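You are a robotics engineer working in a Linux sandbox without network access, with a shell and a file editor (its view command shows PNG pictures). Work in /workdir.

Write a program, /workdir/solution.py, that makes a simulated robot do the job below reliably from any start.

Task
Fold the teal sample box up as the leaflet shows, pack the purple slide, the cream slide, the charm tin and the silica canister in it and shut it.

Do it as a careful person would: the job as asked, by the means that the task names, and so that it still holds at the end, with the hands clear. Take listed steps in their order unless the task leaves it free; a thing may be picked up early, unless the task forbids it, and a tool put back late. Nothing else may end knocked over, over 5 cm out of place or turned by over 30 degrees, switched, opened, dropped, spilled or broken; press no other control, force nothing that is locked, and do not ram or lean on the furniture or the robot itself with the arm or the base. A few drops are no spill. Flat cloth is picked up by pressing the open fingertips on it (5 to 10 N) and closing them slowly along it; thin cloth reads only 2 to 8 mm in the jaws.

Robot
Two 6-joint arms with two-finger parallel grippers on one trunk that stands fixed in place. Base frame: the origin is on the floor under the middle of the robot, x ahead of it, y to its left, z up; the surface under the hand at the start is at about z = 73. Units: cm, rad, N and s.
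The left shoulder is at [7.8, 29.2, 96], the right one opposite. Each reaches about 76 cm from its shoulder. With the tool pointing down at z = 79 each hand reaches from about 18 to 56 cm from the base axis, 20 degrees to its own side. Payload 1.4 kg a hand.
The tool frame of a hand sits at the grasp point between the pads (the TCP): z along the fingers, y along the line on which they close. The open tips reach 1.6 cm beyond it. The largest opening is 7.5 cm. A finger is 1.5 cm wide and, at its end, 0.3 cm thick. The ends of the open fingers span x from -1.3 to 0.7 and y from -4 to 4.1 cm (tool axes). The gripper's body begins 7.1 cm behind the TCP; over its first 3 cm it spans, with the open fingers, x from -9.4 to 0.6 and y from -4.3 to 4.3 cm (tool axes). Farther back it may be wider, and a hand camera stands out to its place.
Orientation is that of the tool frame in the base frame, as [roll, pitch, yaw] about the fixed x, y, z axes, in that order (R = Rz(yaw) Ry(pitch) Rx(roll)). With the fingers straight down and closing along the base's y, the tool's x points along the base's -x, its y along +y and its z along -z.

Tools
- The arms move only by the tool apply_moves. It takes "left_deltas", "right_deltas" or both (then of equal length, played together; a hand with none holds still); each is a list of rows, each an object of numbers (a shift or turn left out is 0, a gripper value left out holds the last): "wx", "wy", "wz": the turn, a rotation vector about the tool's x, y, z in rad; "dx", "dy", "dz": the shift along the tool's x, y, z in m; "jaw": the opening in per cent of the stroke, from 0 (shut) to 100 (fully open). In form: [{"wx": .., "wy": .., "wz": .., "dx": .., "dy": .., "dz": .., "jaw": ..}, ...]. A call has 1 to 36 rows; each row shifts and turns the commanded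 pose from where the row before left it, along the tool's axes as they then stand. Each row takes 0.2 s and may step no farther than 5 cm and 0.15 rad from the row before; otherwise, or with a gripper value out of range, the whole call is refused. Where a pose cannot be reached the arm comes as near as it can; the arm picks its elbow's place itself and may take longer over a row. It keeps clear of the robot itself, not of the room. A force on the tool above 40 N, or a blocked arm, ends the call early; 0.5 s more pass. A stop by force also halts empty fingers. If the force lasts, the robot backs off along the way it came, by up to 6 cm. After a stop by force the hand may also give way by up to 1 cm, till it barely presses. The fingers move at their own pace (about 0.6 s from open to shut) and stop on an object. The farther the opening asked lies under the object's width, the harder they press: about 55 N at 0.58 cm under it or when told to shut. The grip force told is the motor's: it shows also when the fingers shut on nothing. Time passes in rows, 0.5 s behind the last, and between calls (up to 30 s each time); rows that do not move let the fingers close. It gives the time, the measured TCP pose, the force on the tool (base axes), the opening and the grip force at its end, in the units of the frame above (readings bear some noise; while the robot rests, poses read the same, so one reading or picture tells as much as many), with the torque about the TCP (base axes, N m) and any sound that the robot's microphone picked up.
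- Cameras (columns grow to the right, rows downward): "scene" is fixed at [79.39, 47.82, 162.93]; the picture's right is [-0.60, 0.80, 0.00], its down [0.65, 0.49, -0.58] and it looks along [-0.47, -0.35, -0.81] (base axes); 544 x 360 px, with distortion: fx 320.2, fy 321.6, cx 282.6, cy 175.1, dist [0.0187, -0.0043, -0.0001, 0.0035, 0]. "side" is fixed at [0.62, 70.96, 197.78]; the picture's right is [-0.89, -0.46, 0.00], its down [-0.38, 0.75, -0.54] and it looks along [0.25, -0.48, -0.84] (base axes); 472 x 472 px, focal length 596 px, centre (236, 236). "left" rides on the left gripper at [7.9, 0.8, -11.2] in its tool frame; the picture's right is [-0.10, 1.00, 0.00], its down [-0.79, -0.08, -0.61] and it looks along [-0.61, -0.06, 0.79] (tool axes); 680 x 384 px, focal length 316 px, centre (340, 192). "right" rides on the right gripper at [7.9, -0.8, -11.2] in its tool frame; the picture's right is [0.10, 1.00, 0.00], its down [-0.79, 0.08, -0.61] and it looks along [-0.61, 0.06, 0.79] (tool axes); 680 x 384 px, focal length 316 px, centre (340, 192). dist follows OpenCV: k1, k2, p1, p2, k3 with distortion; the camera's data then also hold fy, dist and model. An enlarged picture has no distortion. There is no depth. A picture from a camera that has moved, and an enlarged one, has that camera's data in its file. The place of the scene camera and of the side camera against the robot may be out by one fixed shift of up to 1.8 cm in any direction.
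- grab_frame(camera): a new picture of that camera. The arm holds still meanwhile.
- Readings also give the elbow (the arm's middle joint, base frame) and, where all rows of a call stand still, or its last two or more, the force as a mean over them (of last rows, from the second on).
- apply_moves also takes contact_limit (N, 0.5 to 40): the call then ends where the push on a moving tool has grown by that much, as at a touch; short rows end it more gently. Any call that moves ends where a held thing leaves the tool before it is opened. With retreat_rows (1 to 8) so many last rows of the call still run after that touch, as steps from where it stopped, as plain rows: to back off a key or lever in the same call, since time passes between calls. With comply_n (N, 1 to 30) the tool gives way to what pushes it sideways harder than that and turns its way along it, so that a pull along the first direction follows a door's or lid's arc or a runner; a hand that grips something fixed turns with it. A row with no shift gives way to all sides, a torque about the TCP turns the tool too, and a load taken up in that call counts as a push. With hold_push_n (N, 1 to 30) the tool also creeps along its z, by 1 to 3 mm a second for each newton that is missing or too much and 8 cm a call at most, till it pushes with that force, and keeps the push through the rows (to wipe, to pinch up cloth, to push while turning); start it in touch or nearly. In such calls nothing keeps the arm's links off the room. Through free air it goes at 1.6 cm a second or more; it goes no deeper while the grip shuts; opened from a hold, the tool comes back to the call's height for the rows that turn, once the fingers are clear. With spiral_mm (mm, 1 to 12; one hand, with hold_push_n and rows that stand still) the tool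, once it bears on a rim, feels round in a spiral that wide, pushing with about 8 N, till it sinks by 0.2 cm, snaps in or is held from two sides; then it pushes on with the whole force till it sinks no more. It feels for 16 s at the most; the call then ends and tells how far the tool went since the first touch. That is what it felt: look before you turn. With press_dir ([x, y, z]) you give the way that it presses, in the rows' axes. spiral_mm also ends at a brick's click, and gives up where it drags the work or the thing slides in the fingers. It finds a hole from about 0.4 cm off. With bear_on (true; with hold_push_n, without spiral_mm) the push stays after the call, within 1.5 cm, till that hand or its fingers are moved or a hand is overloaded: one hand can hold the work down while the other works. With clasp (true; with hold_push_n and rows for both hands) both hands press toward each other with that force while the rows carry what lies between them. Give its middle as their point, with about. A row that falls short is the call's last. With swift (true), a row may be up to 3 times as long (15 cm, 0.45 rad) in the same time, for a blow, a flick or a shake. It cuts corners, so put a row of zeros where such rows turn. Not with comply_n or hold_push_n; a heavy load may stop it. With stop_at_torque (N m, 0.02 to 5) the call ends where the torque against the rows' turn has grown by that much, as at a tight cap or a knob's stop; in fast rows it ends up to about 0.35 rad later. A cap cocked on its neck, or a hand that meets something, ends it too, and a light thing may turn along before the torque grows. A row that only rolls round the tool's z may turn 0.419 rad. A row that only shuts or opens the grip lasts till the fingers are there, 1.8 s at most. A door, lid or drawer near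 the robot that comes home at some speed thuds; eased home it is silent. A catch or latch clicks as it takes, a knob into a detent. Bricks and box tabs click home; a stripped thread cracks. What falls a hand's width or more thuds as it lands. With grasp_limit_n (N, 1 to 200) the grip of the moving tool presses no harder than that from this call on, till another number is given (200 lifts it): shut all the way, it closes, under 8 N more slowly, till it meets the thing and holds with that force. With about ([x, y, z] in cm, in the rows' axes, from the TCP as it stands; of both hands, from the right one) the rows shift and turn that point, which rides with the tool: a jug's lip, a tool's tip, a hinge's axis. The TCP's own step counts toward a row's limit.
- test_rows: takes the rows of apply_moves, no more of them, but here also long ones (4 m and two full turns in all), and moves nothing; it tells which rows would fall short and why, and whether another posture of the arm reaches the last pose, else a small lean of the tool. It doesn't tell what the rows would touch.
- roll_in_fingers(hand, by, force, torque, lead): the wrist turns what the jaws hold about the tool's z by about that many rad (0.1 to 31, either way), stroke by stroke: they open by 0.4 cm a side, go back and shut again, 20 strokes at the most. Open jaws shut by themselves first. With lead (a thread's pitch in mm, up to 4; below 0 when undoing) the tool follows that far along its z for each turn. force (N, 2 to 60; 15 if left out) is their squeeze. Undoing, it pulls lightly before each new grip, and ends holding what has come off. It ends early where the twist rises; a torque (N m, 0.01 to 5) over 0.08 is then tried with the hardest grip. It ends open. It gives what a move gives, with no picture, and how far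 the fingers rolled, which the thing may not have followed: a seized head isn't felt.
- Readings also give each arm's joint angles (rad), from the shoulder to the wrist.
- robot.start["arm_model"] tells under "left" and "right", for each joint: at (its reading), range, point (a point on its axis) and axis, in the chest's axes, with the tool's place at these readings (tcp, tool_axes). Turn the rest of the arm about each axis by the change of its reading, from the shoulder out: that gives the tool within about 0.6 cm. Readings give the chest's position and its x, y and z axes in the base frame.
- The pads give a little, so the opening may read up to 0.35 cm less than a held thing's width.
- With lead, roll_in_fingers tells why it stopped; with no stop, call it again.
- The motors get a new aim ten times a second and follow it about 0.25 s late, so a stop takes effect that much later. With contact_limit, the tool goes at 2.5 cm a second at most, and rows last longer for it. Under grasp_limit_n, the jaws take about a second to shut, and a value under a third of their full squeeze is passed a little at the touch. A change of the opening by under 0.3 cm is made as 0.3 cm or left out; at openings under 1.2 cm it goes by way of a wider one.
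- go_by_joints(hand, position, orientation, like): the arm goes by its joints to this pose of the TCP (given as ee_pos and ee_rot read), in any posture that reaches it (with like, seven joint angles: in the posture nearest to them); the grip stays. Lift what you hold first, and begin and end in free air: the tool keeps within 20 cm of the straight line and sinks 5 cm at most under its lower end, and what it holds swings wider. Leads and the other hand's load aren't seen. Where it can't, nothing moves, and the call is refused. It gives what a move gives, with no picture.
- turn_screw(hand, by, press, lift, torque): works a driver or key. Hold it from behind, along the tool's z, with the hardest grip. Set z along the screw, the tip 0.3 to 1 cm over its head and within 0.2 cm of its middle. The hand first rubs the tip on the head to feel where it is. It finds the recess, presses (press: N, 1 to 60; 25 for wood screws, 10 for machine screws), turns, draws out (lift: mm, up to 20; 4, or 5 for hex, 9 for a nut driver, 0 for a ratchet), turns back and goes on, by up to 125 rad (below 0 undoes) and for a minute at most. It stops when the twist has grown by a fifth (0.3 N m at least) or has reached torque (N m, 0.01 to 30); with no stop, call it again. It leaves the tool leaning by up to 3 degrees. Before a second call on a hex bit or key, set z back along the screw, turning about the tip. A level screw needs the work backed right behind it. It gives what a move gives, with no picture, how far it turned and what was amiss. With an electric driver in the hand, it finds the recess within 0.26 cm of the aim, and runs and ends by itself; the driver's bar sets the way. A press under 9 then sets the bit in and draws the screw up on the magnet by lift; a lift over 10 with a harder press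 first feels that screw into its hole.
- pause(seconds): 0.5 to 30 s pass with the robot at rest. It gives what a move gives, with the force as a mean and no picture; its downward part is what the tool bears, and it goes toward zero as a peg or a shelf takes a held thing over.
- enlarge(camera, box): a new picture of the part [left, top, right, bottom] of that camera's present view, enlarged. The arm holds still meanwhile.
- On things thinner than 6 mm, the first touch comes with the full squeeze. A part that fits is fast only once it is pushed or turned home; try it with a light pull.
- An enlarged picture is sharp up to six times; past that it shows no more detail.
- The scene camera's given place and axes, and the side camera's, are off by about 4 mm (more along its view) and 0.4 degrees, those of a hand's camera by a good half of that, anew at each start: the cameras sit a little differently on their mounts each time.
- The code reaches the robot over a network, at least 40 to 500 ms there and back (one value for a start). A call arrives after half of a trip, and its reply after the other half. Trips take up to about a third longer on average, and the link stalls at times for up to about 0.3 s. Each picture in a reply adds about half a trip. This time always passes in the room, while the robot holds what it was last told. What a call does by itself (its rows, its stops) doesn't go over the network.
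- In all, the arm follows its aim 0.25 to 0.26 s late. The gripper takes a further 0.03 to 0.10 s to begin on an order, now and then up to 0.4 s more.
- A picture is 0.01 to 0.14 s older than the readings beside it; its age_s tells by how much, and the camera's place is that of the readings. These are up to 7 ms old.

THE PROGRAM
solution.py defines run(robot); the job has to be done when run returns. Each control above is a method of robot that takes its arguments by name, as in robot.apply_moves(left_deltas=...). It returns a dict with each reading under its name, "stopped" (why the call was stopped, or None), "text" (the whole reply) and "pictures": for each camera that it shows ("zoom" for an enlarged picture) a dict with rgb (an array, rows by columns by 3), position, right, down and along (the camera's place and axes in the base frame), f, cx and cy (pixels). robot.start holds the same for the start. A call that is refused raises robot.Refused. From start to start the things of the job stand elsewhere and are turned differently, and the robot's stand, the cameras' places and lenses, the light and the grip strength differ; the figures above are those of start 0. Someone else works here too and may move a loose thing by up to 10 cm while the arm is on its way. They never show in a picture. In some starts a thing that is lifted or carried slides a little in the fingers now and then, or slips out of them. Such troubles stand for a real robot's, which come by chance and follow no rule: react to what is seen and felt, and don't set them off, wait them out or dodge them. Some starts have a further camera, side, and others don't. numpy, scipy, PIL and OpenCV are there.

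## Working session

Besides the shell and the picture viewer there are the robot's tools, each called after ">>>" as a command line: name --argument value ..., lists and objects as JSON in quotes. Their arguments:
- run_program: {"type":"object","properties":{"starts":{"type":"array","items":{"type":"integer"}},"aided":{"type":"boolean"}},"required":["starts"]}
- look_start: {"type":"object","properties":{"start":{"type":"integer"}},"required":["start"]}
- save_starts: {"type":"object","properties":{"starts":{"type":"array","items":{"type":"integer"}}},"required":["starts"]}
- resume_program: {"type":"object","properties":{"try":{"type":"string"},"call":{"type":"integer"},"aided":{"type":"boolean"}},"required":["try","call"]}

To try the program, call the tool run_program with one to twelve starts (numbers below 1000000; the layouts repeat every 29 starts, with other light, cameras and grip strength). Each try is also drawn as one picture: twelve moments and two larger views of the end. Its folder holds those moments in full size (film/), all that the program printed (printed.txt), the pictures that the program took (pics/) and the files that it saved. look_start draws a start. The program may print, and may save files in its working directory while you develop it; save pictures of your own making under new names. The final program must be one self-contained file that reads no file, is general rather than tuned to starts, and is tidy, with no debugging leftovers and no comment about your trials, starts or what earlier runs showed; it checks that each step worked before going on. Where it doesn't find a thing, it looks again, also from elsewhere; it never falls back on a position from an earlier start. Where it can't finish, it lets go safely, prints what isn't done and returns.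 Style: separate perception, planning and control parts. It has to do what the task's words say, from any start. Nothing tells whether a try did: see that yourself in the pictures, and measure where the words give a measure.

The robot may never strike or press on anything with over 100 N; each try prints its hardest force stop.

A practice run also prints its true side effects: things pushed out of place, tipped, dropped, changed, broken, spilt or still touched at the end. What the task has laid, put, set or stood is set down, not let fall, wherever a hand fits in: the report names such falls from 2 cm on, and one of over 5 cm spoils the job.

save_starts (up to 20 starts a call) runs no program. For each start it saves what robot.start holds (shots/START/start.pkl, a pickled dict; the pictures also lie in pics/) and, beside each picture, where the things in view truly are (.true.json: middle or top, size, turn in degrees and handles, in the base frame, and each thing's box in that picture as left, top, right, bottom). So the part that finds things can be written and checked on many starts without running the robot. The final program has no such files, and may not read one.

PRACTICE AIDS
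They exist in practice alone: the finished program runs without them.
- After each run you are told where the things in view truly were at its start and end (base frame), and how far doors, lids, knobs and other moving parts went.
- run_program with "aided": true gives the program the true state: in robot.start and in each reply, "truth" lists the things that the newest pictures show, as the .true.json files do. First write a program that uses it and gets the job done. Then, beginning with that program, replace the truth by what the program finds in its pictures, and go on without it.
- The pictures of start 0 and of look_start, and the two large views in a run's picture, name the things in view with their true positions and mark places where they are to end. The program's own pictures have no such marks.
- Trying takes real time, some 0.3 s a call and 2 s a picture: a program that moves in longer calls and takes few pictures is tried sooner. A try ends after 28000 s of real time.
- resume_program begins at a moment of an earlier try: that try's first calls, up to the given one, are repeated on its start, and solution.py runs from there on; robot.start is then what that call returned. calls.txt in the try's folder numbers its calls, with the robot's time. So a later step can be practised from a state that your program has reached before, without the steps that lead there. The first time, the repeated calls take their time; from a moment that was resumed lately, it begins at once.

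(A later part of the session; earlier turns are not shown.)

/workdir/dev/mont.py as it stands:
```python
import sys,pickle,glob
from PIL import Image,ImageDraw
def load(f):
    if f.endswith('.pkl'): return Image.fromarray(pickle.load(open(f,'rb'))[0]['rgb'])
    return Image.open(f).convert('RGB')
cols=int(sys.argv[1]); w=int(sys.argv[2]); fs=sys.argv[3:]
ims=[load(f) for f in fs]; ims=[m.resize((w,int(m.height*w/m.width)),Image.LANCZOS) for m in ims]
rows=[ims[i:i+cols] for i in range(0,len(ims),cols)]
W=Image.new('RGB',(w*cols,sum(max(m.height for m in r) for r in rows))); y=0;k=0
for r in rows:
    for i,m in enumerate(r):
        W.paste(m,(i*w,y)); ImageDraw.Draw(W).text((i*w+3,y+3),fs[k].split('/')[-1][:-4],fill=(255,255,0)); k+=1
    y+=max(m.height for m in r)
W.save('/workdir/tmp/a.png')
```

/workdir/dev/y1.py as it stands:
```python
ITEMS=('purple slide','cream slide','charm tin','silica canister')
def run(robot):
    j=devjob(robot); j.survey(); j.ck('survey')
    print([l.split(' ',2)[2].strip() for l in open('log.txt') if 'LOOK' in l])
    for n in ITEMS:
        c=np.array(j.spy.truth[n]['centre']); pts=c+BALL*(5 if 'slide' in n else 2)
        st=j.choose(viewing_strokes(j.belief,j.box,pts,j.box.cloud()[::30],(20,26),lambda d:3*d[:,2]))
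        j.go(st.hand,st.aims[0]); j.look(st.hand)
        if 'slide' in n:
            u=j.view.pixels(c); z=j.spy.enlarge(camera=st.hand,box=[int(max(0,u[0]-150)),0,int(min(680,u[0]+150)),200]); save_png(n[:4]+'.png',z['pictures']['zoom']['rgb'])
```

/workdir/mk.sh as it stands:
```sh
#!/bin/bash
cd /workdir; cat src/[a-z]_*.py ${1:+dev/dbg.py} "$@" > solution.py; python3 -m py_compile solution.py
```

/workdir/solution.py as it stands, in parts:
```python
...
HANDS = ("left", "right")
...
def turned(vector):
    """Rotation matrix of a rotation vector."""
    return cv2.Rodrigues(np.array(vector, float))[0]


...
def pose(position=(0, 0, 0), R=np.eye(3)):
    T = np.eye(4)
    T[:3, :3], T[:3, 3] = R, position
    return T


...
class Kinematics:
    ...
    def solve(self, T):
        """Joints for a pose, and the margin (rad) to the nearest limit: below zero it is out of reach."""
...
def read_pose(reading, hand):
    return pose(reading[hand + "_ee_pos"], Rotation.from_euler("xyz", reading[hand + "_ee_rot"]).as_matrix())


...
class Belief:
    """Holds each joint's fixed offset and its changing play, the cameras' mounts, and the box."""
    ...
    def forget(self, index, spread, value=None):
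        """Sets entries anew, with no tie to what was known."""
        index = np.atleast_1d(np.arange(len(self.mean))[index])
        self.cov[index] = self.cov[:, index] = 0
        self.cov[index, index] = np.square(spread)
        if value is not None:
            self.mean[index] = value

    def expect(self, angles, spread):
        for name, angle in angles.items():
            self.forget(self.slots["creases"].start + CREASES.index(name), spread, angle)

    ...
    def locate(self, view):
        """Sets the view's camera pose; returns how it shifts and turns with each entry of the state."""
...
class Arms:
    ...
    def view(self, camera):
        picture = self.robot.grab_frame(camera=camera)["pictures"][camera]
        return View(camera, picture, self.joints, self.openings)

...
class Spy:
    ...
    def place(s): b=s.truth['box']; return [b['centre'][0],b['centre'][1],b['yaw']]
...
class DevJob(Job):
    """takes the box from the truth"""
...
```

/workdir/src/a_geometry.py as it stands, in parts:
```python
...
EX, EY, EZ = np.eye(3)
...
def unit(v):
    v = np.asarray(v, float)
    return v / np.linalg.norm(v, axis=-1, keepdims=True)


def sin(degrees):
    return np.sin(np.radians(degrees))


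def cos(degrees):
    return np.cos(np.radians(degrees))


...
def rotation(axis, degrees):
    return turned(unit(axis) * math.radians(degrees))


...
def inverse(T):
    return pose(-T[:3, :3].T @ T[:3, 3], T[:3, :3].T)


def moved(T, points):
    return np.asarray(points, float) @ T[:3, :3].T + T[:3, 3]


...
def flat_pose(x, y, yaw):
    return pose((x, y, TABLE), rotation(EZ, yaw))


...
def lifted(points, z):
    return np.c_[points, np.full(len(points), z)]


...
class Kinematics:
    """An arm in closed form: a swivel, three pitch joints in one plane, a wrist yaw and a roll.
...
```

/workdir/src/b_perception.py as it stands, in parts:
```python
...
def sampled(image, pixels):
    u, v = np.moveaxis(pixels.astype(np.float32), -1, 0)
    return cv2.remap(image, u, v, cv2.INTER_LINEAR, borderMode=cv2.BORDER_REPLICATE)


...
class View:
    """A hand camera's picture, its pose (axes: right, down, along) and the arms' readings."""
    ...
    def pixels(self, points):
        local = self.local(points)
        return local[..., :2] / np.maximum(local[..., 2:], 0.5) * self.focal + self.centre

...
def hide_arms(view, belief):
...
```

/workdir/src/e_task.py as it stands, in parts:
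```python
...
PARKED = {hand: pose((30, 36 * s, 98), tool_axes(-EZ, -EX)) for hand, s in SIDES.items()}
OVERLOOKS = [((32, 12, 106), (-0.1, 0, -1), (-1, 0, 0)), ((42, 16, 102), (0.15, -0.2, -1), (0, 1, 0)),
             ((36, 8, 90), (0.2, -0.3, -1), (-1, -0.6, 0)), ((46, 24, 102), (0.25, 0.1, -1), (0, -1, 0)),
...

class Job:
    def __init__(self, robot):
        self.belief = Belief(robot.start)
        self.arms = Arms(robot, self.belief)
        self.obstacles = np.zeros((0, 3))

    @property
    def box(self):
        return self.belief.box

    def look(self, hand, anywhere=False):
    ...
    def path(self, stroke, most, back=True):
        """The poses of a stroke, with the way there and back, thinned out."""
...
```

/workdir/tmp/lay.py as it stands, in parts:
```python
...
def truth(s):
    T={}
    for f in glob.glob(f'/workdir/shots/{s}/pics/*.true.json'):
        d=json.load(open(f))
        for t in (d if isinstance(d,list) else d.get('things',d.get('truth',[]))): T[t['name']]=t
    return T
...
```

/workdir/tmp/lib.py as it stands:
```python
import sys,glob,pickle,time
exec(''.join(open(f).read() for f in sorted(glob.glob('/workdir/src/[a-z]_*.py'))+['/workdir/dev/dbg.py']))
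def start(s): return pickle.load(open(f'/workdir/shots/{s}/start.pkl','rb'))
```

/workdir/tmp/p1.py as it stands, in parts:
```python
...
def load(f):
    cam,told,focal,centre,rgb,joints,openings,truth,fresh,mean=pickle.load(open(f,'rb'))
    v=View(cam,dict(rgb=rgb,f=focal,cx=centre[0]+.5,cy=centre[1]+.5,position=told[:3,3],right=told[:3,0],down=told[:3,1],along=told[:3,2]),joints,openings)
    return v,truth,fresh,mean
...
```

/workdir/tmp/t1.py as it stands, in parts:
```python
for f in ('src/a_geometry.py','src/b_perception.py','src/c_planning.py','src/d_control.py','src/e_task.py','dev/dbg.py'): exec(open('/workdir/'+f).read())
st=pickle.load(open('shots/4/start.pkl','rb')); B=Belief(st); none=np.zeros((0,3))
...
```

```bash
cd /workdir && python3 - <<'E'
s=open('src/e_task.py').read()
a=s.index('OVERLOOKS'); b=s.index('\n\nclass Job')
s=s[:a]+'''OVERLOOKS = [((30, 14, 102), (0.15, 0, -1), (-1, 0, 0)), ((44, 16, 104), (0.45, -0.35, -1), (0.3, 1, 0)),
             ((36, 8, 90), (0.2, -0.3, -1), (-1, -0.6, 0)), ((46, 26, 104), (0.5, 0.2, -1), (-0.2, -1, 0)),
             ((50, 34, 98), (0.4, 0, -1), (-1, 0, 0)), ((30, 36, 98), (0, 0, -1), (-1, 0, 0))]
'''+s[b:]
open('src/e_task.py','w').write(s)
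E
cat > dev/mock.py <<'E'
"""kinematic stub: python3 dev/mock.py START  runs solution.py's run() on it (no physics, no real pictures)"""
import sys,os,pickle,json,glob,time
sys.path.insert(0,'/workdir/tmp'); from lay import truth
exec(open('/workdir/solution.py').read())
class Stub:
    class Refused(Exception): pass
    def __init__(s,n):
        s.start=pickle.load(open(f'/workdir/shots/{n}/start.pkl','rb')); s.start['truth']=list(truth(n).values())
        s.b=Belief(s.start); s.P={h:read_pose(s.start,h) for h in HANDS}; s.w=dict.fromkeys(HANDS,7.5); s.rows=0
    def reading(s):
        r={'stopped':None,'text':''}
        for h in HANDS: r|={h+'_ee_pos':s.P[h][:3,3],h+'_ee_rot':Rotation.from_matrix(s.P[h][:3,:3]).as_euler('xyz'),h+'_gripper_width':s.w[h],h+'_ft_force':np.zeros(3),h+'_grasp_force':0}
        return r
    def apply_moves(s,**k):
        for h in HANDS:
            rows=k.get(h+'_deltas') or []; assert len(rows)<=36; s.rows+=len(rows)
            for r in rows:
                d=np.array([r.get(x,0) for x in('dx','dy','dz')])*100; w=np.array([r.get(x,0) for x in('wx','wy','wz')])
                assert np.linalg.norm(d)<=5 and np.linalg.norm(w)<=.15,(d,w)
                s.P[h]=s.P[h]@pose(d,turned(w)); s.w[h]=r.get('jaw',s.w[h]/.075)*.075
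                m=s.b.arms[h].solve(s.P[h])[1]
                if m<-0.005: print('MOCK out of reach',h,s.P[h][:3,3],m); return s.reading()|{'text':'out of reach'}
        return s.reading()
    def test_rows(s,**k):
        assert all(len(v)<=36 for v in k.values()); return {}
    def pause(s,**k): return s.reading()
    def grab_frame(s,camera):
        p=dict(s.start['pictures'][camera])
        if camera in HANDS:
            T=s.P[camera]@s.b.cameras[camera]; p|=dict(position=T[:3,3],right=T[:3,0],down=T[:3,1],along=T[:3,2])
        return {'pictures':{camera:p,'zoom':p}}
    def enlarge(s,camera,box): return s.grab_frame(camera)
class Any:
    fitting=np.ones(99)
    def share(s): return 1
    def shows(s,n): return True
def mock_look(s,hand,anywhere=False):
    s.view=s.arms.view(hand); s.belief.locate(s.view)
    if anywhere: s.belief.forget(s.belief.slots['place'],(.1,.1,.1),s.spy.place())
    s.belief.expect(s.box.angles,.5)
    return Any()
DevJob.look=mock_look
if os.path.exists('/workdir/dev/mock_more.py'): exec(open('/workdir/dev/mock_more.py').read())
os.makedirs('/workdir/tmp/mock',exist_ok=True); os.chdir('/workdir/tmp/mock')
for n in map(int,sys.argv[1:]):
    t=time.time(); r=Stub(n); LAYOUT=n; run(r); print('mock',n,'rows',r.rows,f'{time.time()-t:.0f}s')
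E
./mk.sh dev/y1.py; python3 dev/mock.py 11 18 24 2>&1 | tail -20
```

```text
CK survey call 25
[]
mock 11 rows 340 1s
CK survey call 25
[]
mock 18 rows 319 1s
CK survey call 25
[]
mock 24 rows 302 1s
```

>>> run_program --starts '[11,18,24]' --aided true

```text
start 11: the program ran to its end; ended at 98 s after 41 calls; force stops 0; side effects: none; picture: runs/083_start11/film.png
truly, at the start (base frame, cm): teal sample box middle [49.9, 10.1, 73.1], turned 158.0 degrees; purple slide middle [46.6, 49.1, 75.2], turned 26.0 degrees; teal sample box inside top [49.9, 10.0, 73.3], turned 158.0 degrees; cream slide middle [71.4, 46.0, 75.2], turned -132.0 degrees; charm tin middle [66.8, -7.3, 74.1], turned 130.0 degrees; silica canister middle [73.4, -11.3, 74.5], turned -54.0 degrees; teal sample box right front ear middle [41.2, 24.8, 73.1], turned to -0.0 degrees (shut 90.0, open 0.0); teal sample box right side middle [37.3, 15.3, 73.1], turned to -0.0 degrees (shut 90.0, open 0.0); teal sample box right back ear middle [33.5, 5.8, 73.1], turned to 0.0 degrees (shut 90.0, open 0.0); teal sample box front wall middle [54.0, 20.0, 73.1], turned to -0.0 degrees (shut 90.0, open 0.0); teal sample box wall top middle [55.2, 23.0, 73.1], turned to -0.0 degrees (shut 90.0, open 0.0); teal sample box lid flap middle [38.4, -18.0, 73.1], turned to 0.0 degrees (shut 90.0, open 0.0); teal sample box inner wall middle [56.4, 26.0, 73.1], turned to -0.0 degrees (shut 90.0, open 0.0); teal sample box back wall middle [45.9, 0.3, 73.1], turned to -0.0 degrees (shut 90.0, open 0.0); teal sample box right lid wing middle [30.4, -4.7, 73.1], turned to 0.0 degrees (shut 90.0, open 0.0); teal sample box left lid wing middle [53.5, -14.1, 73.1], turned to 0.0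 degrees (shut 90.0, open 0.0)
truly, at the end (base frame, cm): teal sample box middle [49.9, 10.1, 73.1], turned 158.0 degrees; purple slide middle [46.6, 49.1, 75.2], turned 26.0 degrees; teal sample box inside top [49.9, 10.0, 73.3], turned 158.0 degrees; cream slide middle [71.4, 46.0, 75.2], turned -132.0 degrees; charm tin middle [66.8, -7.3, 74.1], turned 130.0 degrees; silica canister middle [73.4, -11.3, 74.5], turned -54.0 degrees; teal sample box left back ear middle [58.6, -4.5, 73.1], turned to 0.0 degrees (shut 90.0, open 0.0); teal sample box left lid wing middle [53.5, -14.1, 73.1], turned to 0.0 degrees (shut 90.0, open 0.0); teal sample box left side middle [62.5, 5.0, 73.1], turned to 0.0 degrees (shut 90.0, open 0.0); leaflet middle [89.2, 1.5, 86.3], turned -96.0 degrees; teal sample box back wall middle [45.9, 0.3, 73.1], turned to -0.0 degrees (shut 90.0, open 0.0); teal sample box lid middle [42.1, -9.1, 73.1], turned to -0.0 degrees (shut 90.0, open 0.0); teal sample box left front ear middle [66.4, 14.5, 73.1], turned to -0.0 degrees (shut 90.0, open 0.0); teal sample box right front ear middle [41.2, 24.8, 73.1], turned to -0.0 degrees (shut 90.0, open 0.0); teal sample box lid flap middle [38.4, -18.0, 73.1], turned to 0.0 degrees (shut 90.0, open 0.0); teal sample box right side middle [37.3, 15.3, 73.1], turned to -0.0 degrees (shut 90.0, open 0.0)
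truly, parts that move: teal sample box right front ear turns from 90 (shut) to 0 (open) degrees: -0 at the start, -0 to -0 on the way, -0 at the end; teal sample box right side turns from 90 (shut) to 0 (open) degrees: -0 at the start, -0 to -0 on the way, -0 at the end; teal sample box right back ear turns from 90 (shut) to 0 (open) degrees: 0 at the start, 0 to 0 on the way, 0 at the end; teal sample box front wall turns from 90 (shut) to 0 (open) degrees: -0 at the start, -0 to -0 on the way, -0 at the end; teal sample box wall top turns from 90 (shut) to 0 (open) degrees: -0 at the start, -0 to -0 on the way, -0 at the end; teal sample box lid flap turns from 90 (shut) to 0 (open) degrees: 0 at the start, 0 to 0 on the way, 0 at the end; teal sample box inner wall turns from 90 (shut) to 0 (open) degrees: -0 at the start, -0 to -0 on the way, -0 at the end; teal sample box back wall turns from 90 (shut) to 0 (open) degrees: -0 at the start, -0 to -0 on the way, -0 at the end
CK survey call 25
['left 0.99 n241 err[-0.1 -0.9 -3.7]', 'left 1.00 n170 err[0.2 0.3 -1.0]', 'left 0.98 n154 err[0.0 0.1 -1.0]', 'left -1.00 n0 err[0.0 0.1 -1.0]', 'left 0.99 n92 err[-0.3 0.6 0.1]', 'left 1.00 n194 err[-0.3 0.5 -0.1]', 'right 1.00 n255 err[-0.3 0.6 0.1]', 'right 0.99 n241 err[-0.4 0.4 -0.3]', 'right 1.00 n158 err[-0.4 0.4 -0.1]', 'right -1.00 n0 err[-0.4 0.4 -0.1]', 'right 1.00 n75 err[-0.6 0.1 -0.6]']

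start 18: the program ran to its end; ended at 89 s after 42 calls; force stops 0; side effects: none; picture: runs/083_start18/film.png
truly, at the start (base frame, cm): teal sample box middle [50.0, -9.1, 73.1], turned -17.0 degrees; purple slide middle [35.0, 34.2, 75.2], turned -167.0 degrees; teal sample box inside top [50.1, -8.9, 73.3], turned -17.0 degrees; cream slide middle [45.6, 29.7, 75.2], turned 161.0 degrees; charm tin middle [57.7, -43.4, 74.1], turned -103.0 degrees; silica canister middle [47.7, -42.6, 74.5], turned -82.0 degrees; gift tray middle [45.0, 55.0, 74.1], turned -90.0 degrees; folded teal t-shirt middle [51.3, 54.9, 74.4], turned -91.0 degrees; teal sample box left front ear middle [34.1, -15.0, 73.1], turned to -0.0 degrees (shut 90.0, open 0.0); teal sample box left side middle [37.0, -5.2, 73.1], turned to 0.0 degrees (shut 90.0, open 0.0); teal sample box front wall middle [47.0, -19.3, 73.1], turned to -0.0 degrees (shut 90.0, open 0.0); teal sample box wall top middle [46.0, -22.4, 73.1], turned to -0.0 degrees (shut 90.0, open 0.0); teal sample box inner wall middle [45.1, -25.5, 73.1], turned to -0.0 degrees (shut 90.0, open 0.0); teal sample box left back ear middle [40.0, 4.7, 73.1], turned to 0.0 degrees (shut 90.0, open 0.0); teal sample box left lid wing middle [44.2, 14.7, 73.1], turned to 0.0 degrees (shut 90.0, open 0.0); teal sample box back wall middle [53.1, 1.1, 73.1], turned to -0.0 degrees (shut 90.0, open 0.0)
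truly, at the end (base frame, cm): teal sample box middle [50.0, -9.1, 73.1], turned -17.0 degrees; purple slide middle [35.0, 34.2, 75.2], turned -167.0 degrees; teal sample box inside top [50.1, -8.9, 73.3], turned -17.0 degrees; cream slide middle [45.6, 29.7, 75.2], turned 161.0 degrees; charm tin middle [57.7, -43.4, 74.1], turned -103.0 degrees; silica canister middle [47.7, -42.6, 74.5], turned -82.0 degrees; teal sample box inner wall middle [45.1, -25.5, 73.1], turned to -0.0 degrees (shut 90.0, open 0.0); teal sample box wall top middle [46.0, -22.4, 73.1], turned to -0.0 degrees (shut 90.0, open 0.0); teal sample box right front ear middle [60.1, -22.9, 73.1], turned to -0.0 degrees (shut 90.0, open 0.0); teal sample box front wall middle [47.0, -19.3, 73.1], turned to -0.0 degrees (shut 90.0, open 0.0); gift tray middle [45.0, 55.0, 74.1], turned -90.0 degrees; teal sample box left lid wing middle [44.2, 14.7, 73.1], turned to 0.0 degrees (shut 90.0, open 0.0); teal sample box left front ear middle [34.1, -15.0, 73.1], turned to -0.0 degrees (shut 90.0, open 0.0); folded teal t-shirt middle [51.3, 54.9, 74.4], turned -91.0 degrees; teal sample box right side middle [63.1, -13.0, 73.1], turned to 0.0 degrees (shut 90.0, open 0.0); leaflet middle [79.6, -23.6, 86.3], turned -91.0 degrees
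truly, parts that move: teal sample box left front ear turns from 90 (shut) to 0 (open) degrees: -0 at the start, -0 to -0 on the way, -0 at the end; teal sample box left side turns from 90 (shut) to 0 (open) degrees: 0 at the start, 0 to 0 on the way, 0 at the end; teal sample box front wall turns from 90 (shut) to 0 (open) degrees: -0 at the start, -0 to -0 on the way, -0 at the end; teal sample box wall top turns from 90 (shut) to 0 (open) degrees: -0 at the start, -0 to -0 on the way, -0 at the end; teal sample box inner wall turns from 90 (shut) to 0 (open) degrees: -0 at the start, -0 to -0 on the way, -0 at the end; teal sample box left back ear turns from 90 (shut) to 0 (open) degrees: 0 at the start, 0 to 0 on the way, 0 at the end; teal sample box left lid wing turns from 90 (shut) to 0 (open) degrees: 0 at the start, 0 to 0 on the way, 0 at the end; teal sample box back wall turns from 90 (shut) to 0 (open) degrees: -0 at the start, -0 to -0 on the way, -0 at the end
CK survey call 27
['left 0.99 n282 err[-2.1 -0.9 -0.9]', 'left 1.00 n200 err[-2.1 -1.2 -1.1]', 'left 0.93 n161 err[-2.2 -1.1 -0.8]', 'left -1.00 n0 err[-2.2 -1.1 -0.8]', 'left 0.99 n98 err[-2.5 -0.7 -0.3]', 'left 0.98 n118 err[-2.7 -0.6 -0.6]', 'right 1.00 n250 err[-0.8 1.0 2.0]', 'right 1.00 n205 err[-0.7 1.1 2.1]', 'right 0.99 n177 err[-0.6 1.1 2.2]', 'right -1.00 n0 err[-0.6 1.1 2.2]', 'right 1.00 n99 err[-1.0 0.9 1.8]']

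start 24: the program ran to its end; ended at 84 s after 42 calls; force stops 0; side effects: none; picture: runs/083_start24/film.png
truly, at the start (base frame, cm): teal sample box middle [49.6, -11.7, 73.1], turned 162.0 degrees; purple slide middle [41.3, 21.5, 75.2], turned 32.0 degrees; teal sample box inside top [49.6, -11.9, 73.3], turned 162.0 degrees; cream slide middle [74.6, 25.9, 75.2], turned 168.0 degrees; charm tin middle [41.4, -53.6, 74.1], turned -27.0 degrees; silica canister middle [33.2, -47.2, 74.5], turned -21.0 degrees; teal sample box right front ear middle [39.8, 2.2, 73.1], turned to -0.0 degrees (shut 90.0, open 0.0); teal sample box right side middle [36.6, -7.6, 73.1], turned to 0.0 degrees (shut 90.0, open 0.0); teal sample box right lid wing middle [31.3, -28.0, 73.1], turned to 0.0 degrees (shut 90.0, open 0.0); teal sample box right back ear middle [33.5, -17.3, 73.1], turned to 0.0 degrees (shut 90.0, open 0.0); teal sample box lid middle [43.3, -31.5, 73.1], turned to 0.0 degrees (shut 90.0, open 0.0); teal sample box back wall middle [46.3, -21.9, 73.1], turned to -0.0 degrees (shut 90.0, open 0.0); teal sample box lid flap middle [40.3, -40.6, 73.1], turned to -0.0 degrees (shut 90.0, open 0.0); teal sample box front wall middle [52.9, -1.6, 73.1], turned to -0.0 degrees (shut 90.0, open 0.0); teal sample box wall top middle [53.9, 1.5, 73.1], turned to -0.0 degrees (shut 90.0, open 0.0); teal sample box inner wall middle [54.9, 4.6, 73.1], turned to -0.0 degrees (shut 90.0, open 0.0)
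truly, at the end (base frame, cm): teal sample box middle [49.6, -11.7, 73.1], turned 162.0 degrees; purple slide middle [41.3, 21.5, 75.2], turned 32.0 degrees; teal sample box inside top [49.6, -11.9, 73.3], turned 162.0 degrees; cream slide middle [74.6, 25.9, 75.2], turned 168.0 degrees; charm tin middle [41.4, -53.6, 74.1], turned -27.0 degrees; silica canister middle [33.2, -47.2, 74.5], turned -21.0 degrees; teal sample box lid flap middle [40.3, -40.6, 73.1], turned to -0.0 degrees (shut 90.0, open 0.0); teal sample box lid middle [43.3, -31.5, 73.1], turned to 0.0 degrees (shut 90.0, open 0.0); teal sample box right lid wing middle [31.3, -28.0, 73.1], turned to 0.0 degrees (shut 90.0, open 0.0); teal sample box left lid wing middle [55.0, -35.6, 73.1], turned to 0.0 degrees (shut 90.0, open 0.0); gift tray middle [50.0, 55.0, 74.1], turned -90.0 degrees; teal sample box back wall middle [46.3, -21.9, 73.1], turned to -0.0 degrees (shut 90.0, open 0.0); teal sample box right back ear middle [33.5, -17.3, 73.1], turned to 0.0 degrees (shut 90.0, open 0.0); teal sample box left back ear middle [59.4, -25.7, 73.1], turned to 0.0 degrees (shut 90.0, open 0.0); folded teal t-shirt middle [56.3, 54.9, 74.4], turned -91.0 degrees; teal sample box right front ear middle [39.8, 2.2, 73.1], turned to -0.0 degrees (shut 90.0, open 0.0)
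truly, parts that move: teal sample box right front ear turns from 90 (shut) to 0 (open) degrees: -0 at the start, -0 to -0 on the way, -0 at the end; teal sample box right side turns from 90 (shut) to 0 (open) degrees: 0 at the start, 0 to 0 on the way, 0 at the end; teal sample box right lid wing turns from 90 (shut) to 0 (open) degrees: 0 at the start, 0 to 0 on the way, 0 at the end; teal sample box right back ear turns from 90 (shut) to 0 (open) degrees: 0 at the start, 0 to 0 on the way, 0 at the end; teal sample box lid turns from 90 (shut) to 0 (open) degrees: 0 at the start, 0 to 0 on the way, 0 at the end; teal sample box back wall turns from 90 (shut) to 0 (open) degrees: -0 at the start, -0 to -0 on the way, -0 at the end; teal sample box lid flap turns from 90 (shut) to 0 (open) degrees: -0 at the start, -0 to -0 on the way, -0 at the end; teal sample box front wall turns from 90 (shut) to 0 (open) degrees: -0 at the start, -0 to -0 on the way, -0 at the end
CK survey call 26
['left 1.00 n205 err[-1.2 -0.7 -2.2]', 'left 0.99 n284 err[-0.3 -0.2 -0.5]', 'left 0.93 n141 err[-0.5 -0.3 -0.7]', 'left -1.00 n0 err[-0.5 -0.3 -0.7]', 'left 0.96 n55 err[-0.5 -0.0 -0.0]', 'left 0.99 n102 err[-0.6 -0.1 -0.2]', 'right 1.00 n218 err[0.2 0.5 0.8]', 'right 0.99 n135 err[0.3 0.6 0.9]', 'right 0.94 n172 err[0.4 0.7 1.1]', 'right 1.00 n91 err[0.2 0.5 0.8]', 'right 1.00 n119 err[0.2 0.5 0.8]']
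```

```bash
cd /workdir && ls runs/083_start11; python3 dev/mont.py 3 450 runs/083_start{11,18,24}/purp.png runs/083_start{11,18,24}/crea.png $(for s in 11 18 24; do ls runs/083_start$s/v*.jpg | tail -2|head -1; done) $(for s in 11 18 24; do ls runs/083_start$s/v*.jpg | tail -1; done)
```

```text
calls.txt
ck_survey.pkl
crea.png
film
film.png
log.txt
pics
printed.txt
purp.png
solution.py
v003_left.jpg
v003_left.vw
v005_left.jpg
v005_left.vw
v007_left.jpg
v007_left.vw
v009_left.jpg
v009_left.vw
v011_left.jpg
v011_left.vw
v013_left.jpg
v013_left.vw
v015_right.jpg
v015_right.vw
v017_right.jpg
v017_right.vw
v019_right.jpg
v019_right.vw
v021_right.jpg
v021_right.vw
v023_right.jpg
v023_right.vw
v025_right.jpg
v025_right.vw
v028_left.jpg
v028_left.vw
v032_left.jpg
v032_left.vw
v037_right.jpg
v037_right.vw
v041_right.jpg
v041_right.vw
```

View /workdir/tmp/a.png

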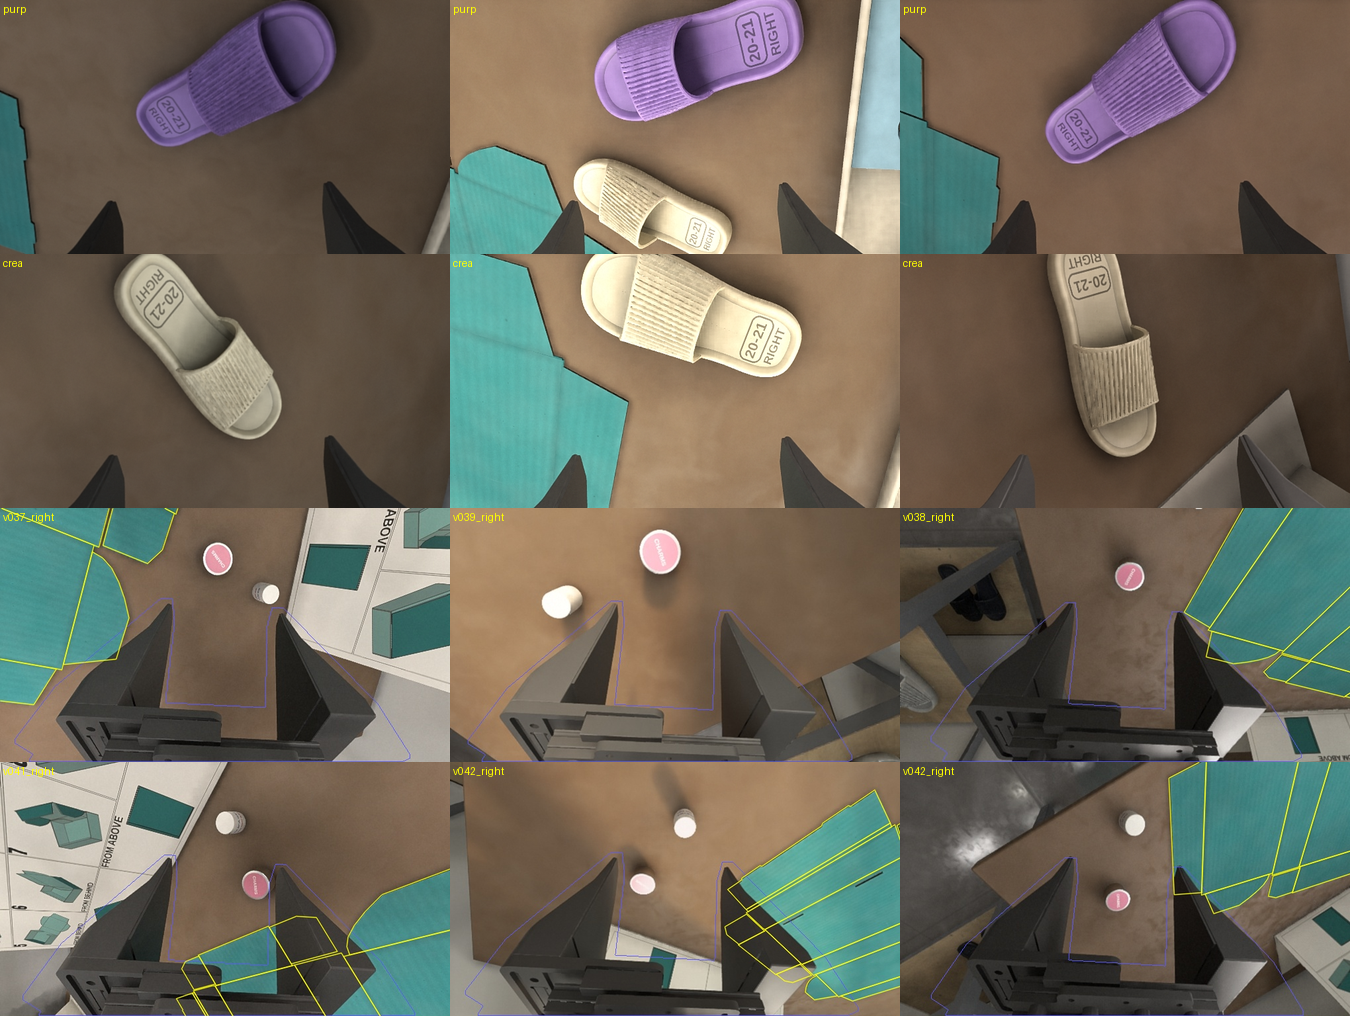

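```bash
cd /workdir && cat >> tmp/lib.py <<'E'
sys.path.insert(0,'/workdir/tmp'); from lay import truth as true_things
def load(f):
    cam,told,focal,centre,rgb,joints,openings,truth,fresh,mean=pickle.load(open(f,'rb'))
    v=View(cam,dict(rgb=rgb,f=focal,cx=centre[0]+.5,cy=centre[1]+.5,position=told[:3,3],right=told[:3,0],down=told[:3,1],along=told[:3,2]),joints,openings)
    return v,truth,fresh,mean
def views(folder,own=True):
    """views located with the belief at the time (own) or after the survey"""
    ck=pickle.load(open(folder+'/ck_survey.pkl','rb')); b=Belief(start(0)); b.arms={h:Kinematics(ck['start'],h) for h in HANDS}; out=[]
    for f in sorted(glob.glob(folder+'/v*.vw')):
        v,t,fr,mean=load(f); v.n=int(f.split('/v')[-1][:3]); b.mean=(mean if own or v.n>ck['n'] else ck['mean']).copy(); b.last_joints=dict(v.joints); b.locate(v); hide_arms(v,b); v.truth=t; v.box=b.box; v.survey=v.n<=ck['n']; out.append(v)
    return out
def grid(ims,cols,out='/workdir/tmp/a.png'):
    ims=list(ims)
    while len(ims)%cols: ims.append(0*ims[0])
    cv2.imwrite(out,np.vstack([np.hstack(ims[i:i+cols]) for i in range(0,len(ims),cols)])[...,::-1])
E
cat > tmp/p2.py <<'E'
exec(open('/workdir/tmp/lib.py').read())
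ims=[]
for s in (11,18,24):
    vs=[v for v in views(f'/workdir/runs/083_start{s}',False) if v.survey]
    k=3; X,Y=np.meshgrid(np.arange(100,5,-1/k),np.arange(75,-75,-1/k),indexing='ij'); P=np.stack([X,Y,0*X+73],-1)
    st=[]
    for v in vs:
        px=v.pixels(P); im=sampled(v.rgb,px).astype(float); ok=v.shows(P,0)&(sampled(v.hidden,px)==0)&(unit(v.pose[:3,3]-P)[...,2]>.45); im[~ok]=np.nan; st.append(im)
    st=np.array(st); ims.append(np.nan_to_num(np.nanmedian(st,0)).astype(np.uint8))
    c=np.log((st[...,0]+4)/(st[...,1]+4)); d=np.log((st[...,2]+4)/(st[...,1]+4))
    ims.append(np.clip(np.nan_to_num(np.stack([np.nanmedian(c,0)*400,np.nanmedian(-d,0)*400,np.isfinite(c).sum(0)*25],-1)),0,255).astype(np.uint8))
    tab=(c>.12)&(d<-.1); ims.append(np.nan_to_num(np.stack([tab.sum(0)/np.isfinite(c).sum(0)*255,tab.any(0)*255,tab.any(0)*0],-1)).astype(np.uint8))
    print(s,[(f"{np.percentile(c[i][tab[i]],[3,50,97])}",f"{np.percentile(d[i][tab[i]],[3,50,97])}") for i in (0,1,6,7)])
grid(ims,3)
E
python3 -W ignore tmp/p2.py
```

```text
11 [('[0.14 0.16 0.19]', '[-0.22 -0.19 -0.16]'), ('[0.13 0.16 0.21]', '[-0.33 -0.17 -0.13]'), ('[0.14 0.2  0.23]', '[-0.26 -0.22 -0.18]'), ('[0.18 0.21 0.44]', '[-0.27 -0.24 -0.13]')]
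18 [('[0.16 0.2  0.25]', '[-0.31 -0.24 -0.2 ]'), ('[0.18 0.22 0.26]', '[-0.34 -0.27 -0.23]'), ('[0.14 0.19 0.24]', '[-0.3  -0.24 -0.19]'), ('[0.16 0.18 0.21]', '[-0.26 -0.23 -0.2 ]')]
24 [('[0.15 0.22 0.25]', '[-0.25 -0.2  -0.14]'), ('[0.17 0.24 0.26]', '[-0.32 -0.23 -0.19]'), ('[0.14 0.19 0.21]', '[-0.24 -0.2  -0.14]'), ('[0.15 0.2  0.23]', '[-0.24 -0.21 -0.15]')]
```

View /workdir/tmp/a.png

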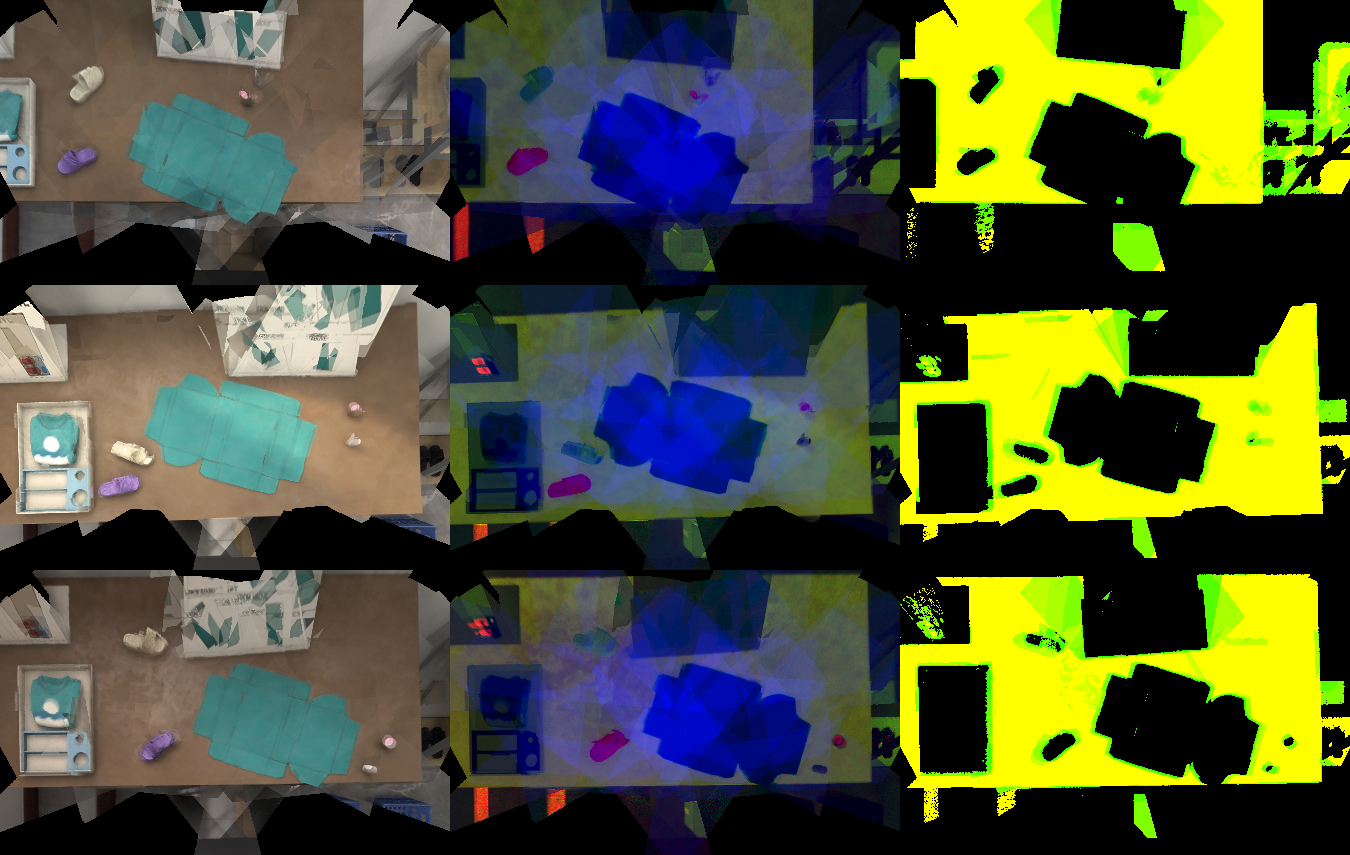

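```bash
cd /workdir && cat > tmp/p3.py <<'E'
exec(open('/workdir/tmp/lib.py').read())
from scipy.optimize import minimize
D=[]
def chroma(v):
    f=cv2.GaussianBlur(v.rgb.astype(np.float32),(0,0),.7)+4; L=np.log(f); return L[...,0]-L[...,1],L[...,2]-L[...,1],L[...,1]
for s in (11,18,24):
    T=true_things(s); b=T['teal sample box']; 
    for v in views(f'/workdir/runs/083_start{s}'):
        fix=v.box.place@inverse(flat_pose(*b['centre'][:2],b['yaw'])); t=T['purple slide']; P=fix@flat_pose(*t['centre'][:2],t['yaw'])
        cs=moved(P,list(itertools.product((-4,4),(-8,8),(0,4.4))))
        if not v.shows(cs,0).all(): continue
        px=v.pixels(cs); lo,hi=px.min(0).astype(int),px.max(0).astype(int)
        if v.hidden[lo[1]:hi[1],lo[0]:hi[0]].mean()>.25: continue
        c,d,l=chroma(v); m=((d>.2)&(c>0)).astype(np.float32)
        k=2; D.append([v,P,lo,cv2.resize(m[lo[1]:hi[1],lo[0]:hi[0]],None,fx=k,fy=k),cv2.resize(1-v.hidden[lo[1]:hi[1],lo[0]:hi[0]].astype(np.float32),None,fx=k,fy=k)])
print(len(D))
ys=np.array([-6.7,-6.3,-5.5,-4.2,-2,0,2,4.2,5.5,6.3,6.7]); w0=np.array([.5,1.3,1.9,2.2,2.2,2.2,2.2,2.2,1.9,1.3,.5])
def parts(p):
    L,R,h=p[:11],p[11:22],p[22]; out=[]
    for sl in (slice(0,5),slice(4,7),slice(6,11)):
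        o=np.vstack([np.c_[L[sl],ys[sl]],np.c_[R[sl],ys[sl]]]); out.append(np.vstack([lifted(o,0.2),lifted(o,h)]))
    ar=[]
    for y,x0,w,z in p[23:31].reshape(2,4): ar+=[(x0+w*cos(a),y,h+(z-h)*sin(a)) for a in range(0,181,30)]
    return out+[np.array(ar)]
def sil(d,ps,dp):
    v,P,lo,m,ok=d; M=np.zeros(m.shape,np.uint8); Q=P@pose((dp[0],dp[1],0),rotation(EZ,3*dp[2]))
    for q in ps: cv2.fillConvexPoly(M,cv2.convexHull(np.round(((v.pixels(moved(Q,q))-lo+.5)*2-.5)*16).astype(np.int32)),255,cv2.LINE_AA,4)
    return M/255
def err(d,ps,dp): return (abs(sil(d,ps,dp)-d[3])*d[4]).sum()/d[3].sum()
def climb(f,x,steps):
    x=np.array(x,float); b=f(x)
    for s in steps:
        for i in range(len(x)):
            for sg in (1,-1):
                while True:
                    y=x.copy(); y[i]+=sg*s; e=f(y)
                    if e<b: b,x=e,y
                    else: break
    return x,b
for sg in (1,-1):
    p=np.r_[-w0,w0,1.5,-.5*sg,0,2.5,4.3,4.3*sg,0,2.4,3.2]; dps=[np.zeros(3)]*len(D)
    for it in range(3):
        ps=parts(p); dps=[climb(lambda x:err(d,ps,x),dp,(.3,.1,.04))[0] for d,dp in zip(D,dps)]
        p,e=climb(lambda x:(lambda ps:np.mean([err(d,ps,dp) for d,dp in zip(D,dps)]))(parts(x)),p,(.15,.06))
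    print(sg,round(e,3),p,np.mean(dps,0))
    ims=[]
    for d,dp in zip(D,dps):
        v,P,lo,m,ok=d; im=cv2.resize(v.rgb[lo[1]:lo[1]+m.shape[0]//2,lo[0]:lo[0]+m.shape[1]//2],None,fx=2,fy=2)
        cv2.drawContours(im,cv2.findContours((sil(d,parts(p),dp)>.5).astype(np.uint8),0,1)[0],-1,(255,255,0),1); ims.append(cv2.resize(im,(220,220)))
    grid(ims[:12],6,f'/workdir/tmp/s{sg}.png')
E
time python3 -W ignore tmp/p3.py
```

```text
9
1 0.04 [ 0.25 -1.36 -1.81 -1.96 -1.81 -1.9  -2.29 -2.32 -1.9  -1.3   0.16  0.05  1.3   1.81  1.9   1.99  2.14  2.53  2.5   1.99  1.24  0.14  1.5  -1.13  0.06  2.17  4.33  3.58  0.06  2.61  2.33] [-0.17  0.02  0.55]
-1 0.042 [-0.59 -1.42 -1.87 -1.96 -1.81 -2.11 -2.41 -2.29 -1.96 -1.27  0.22  0.56  1.3   1.75  1.87  1.99  2.14  2.65  2.56  1.99  1.15  0.23  1.5   1.28 -0.09  2.17  3.7  -1.12  0.03  2.25  4.19] [-0.15  0.09  0.61]
real	0m3.533s
user	0m3.535s
sys	0m0.121s
```

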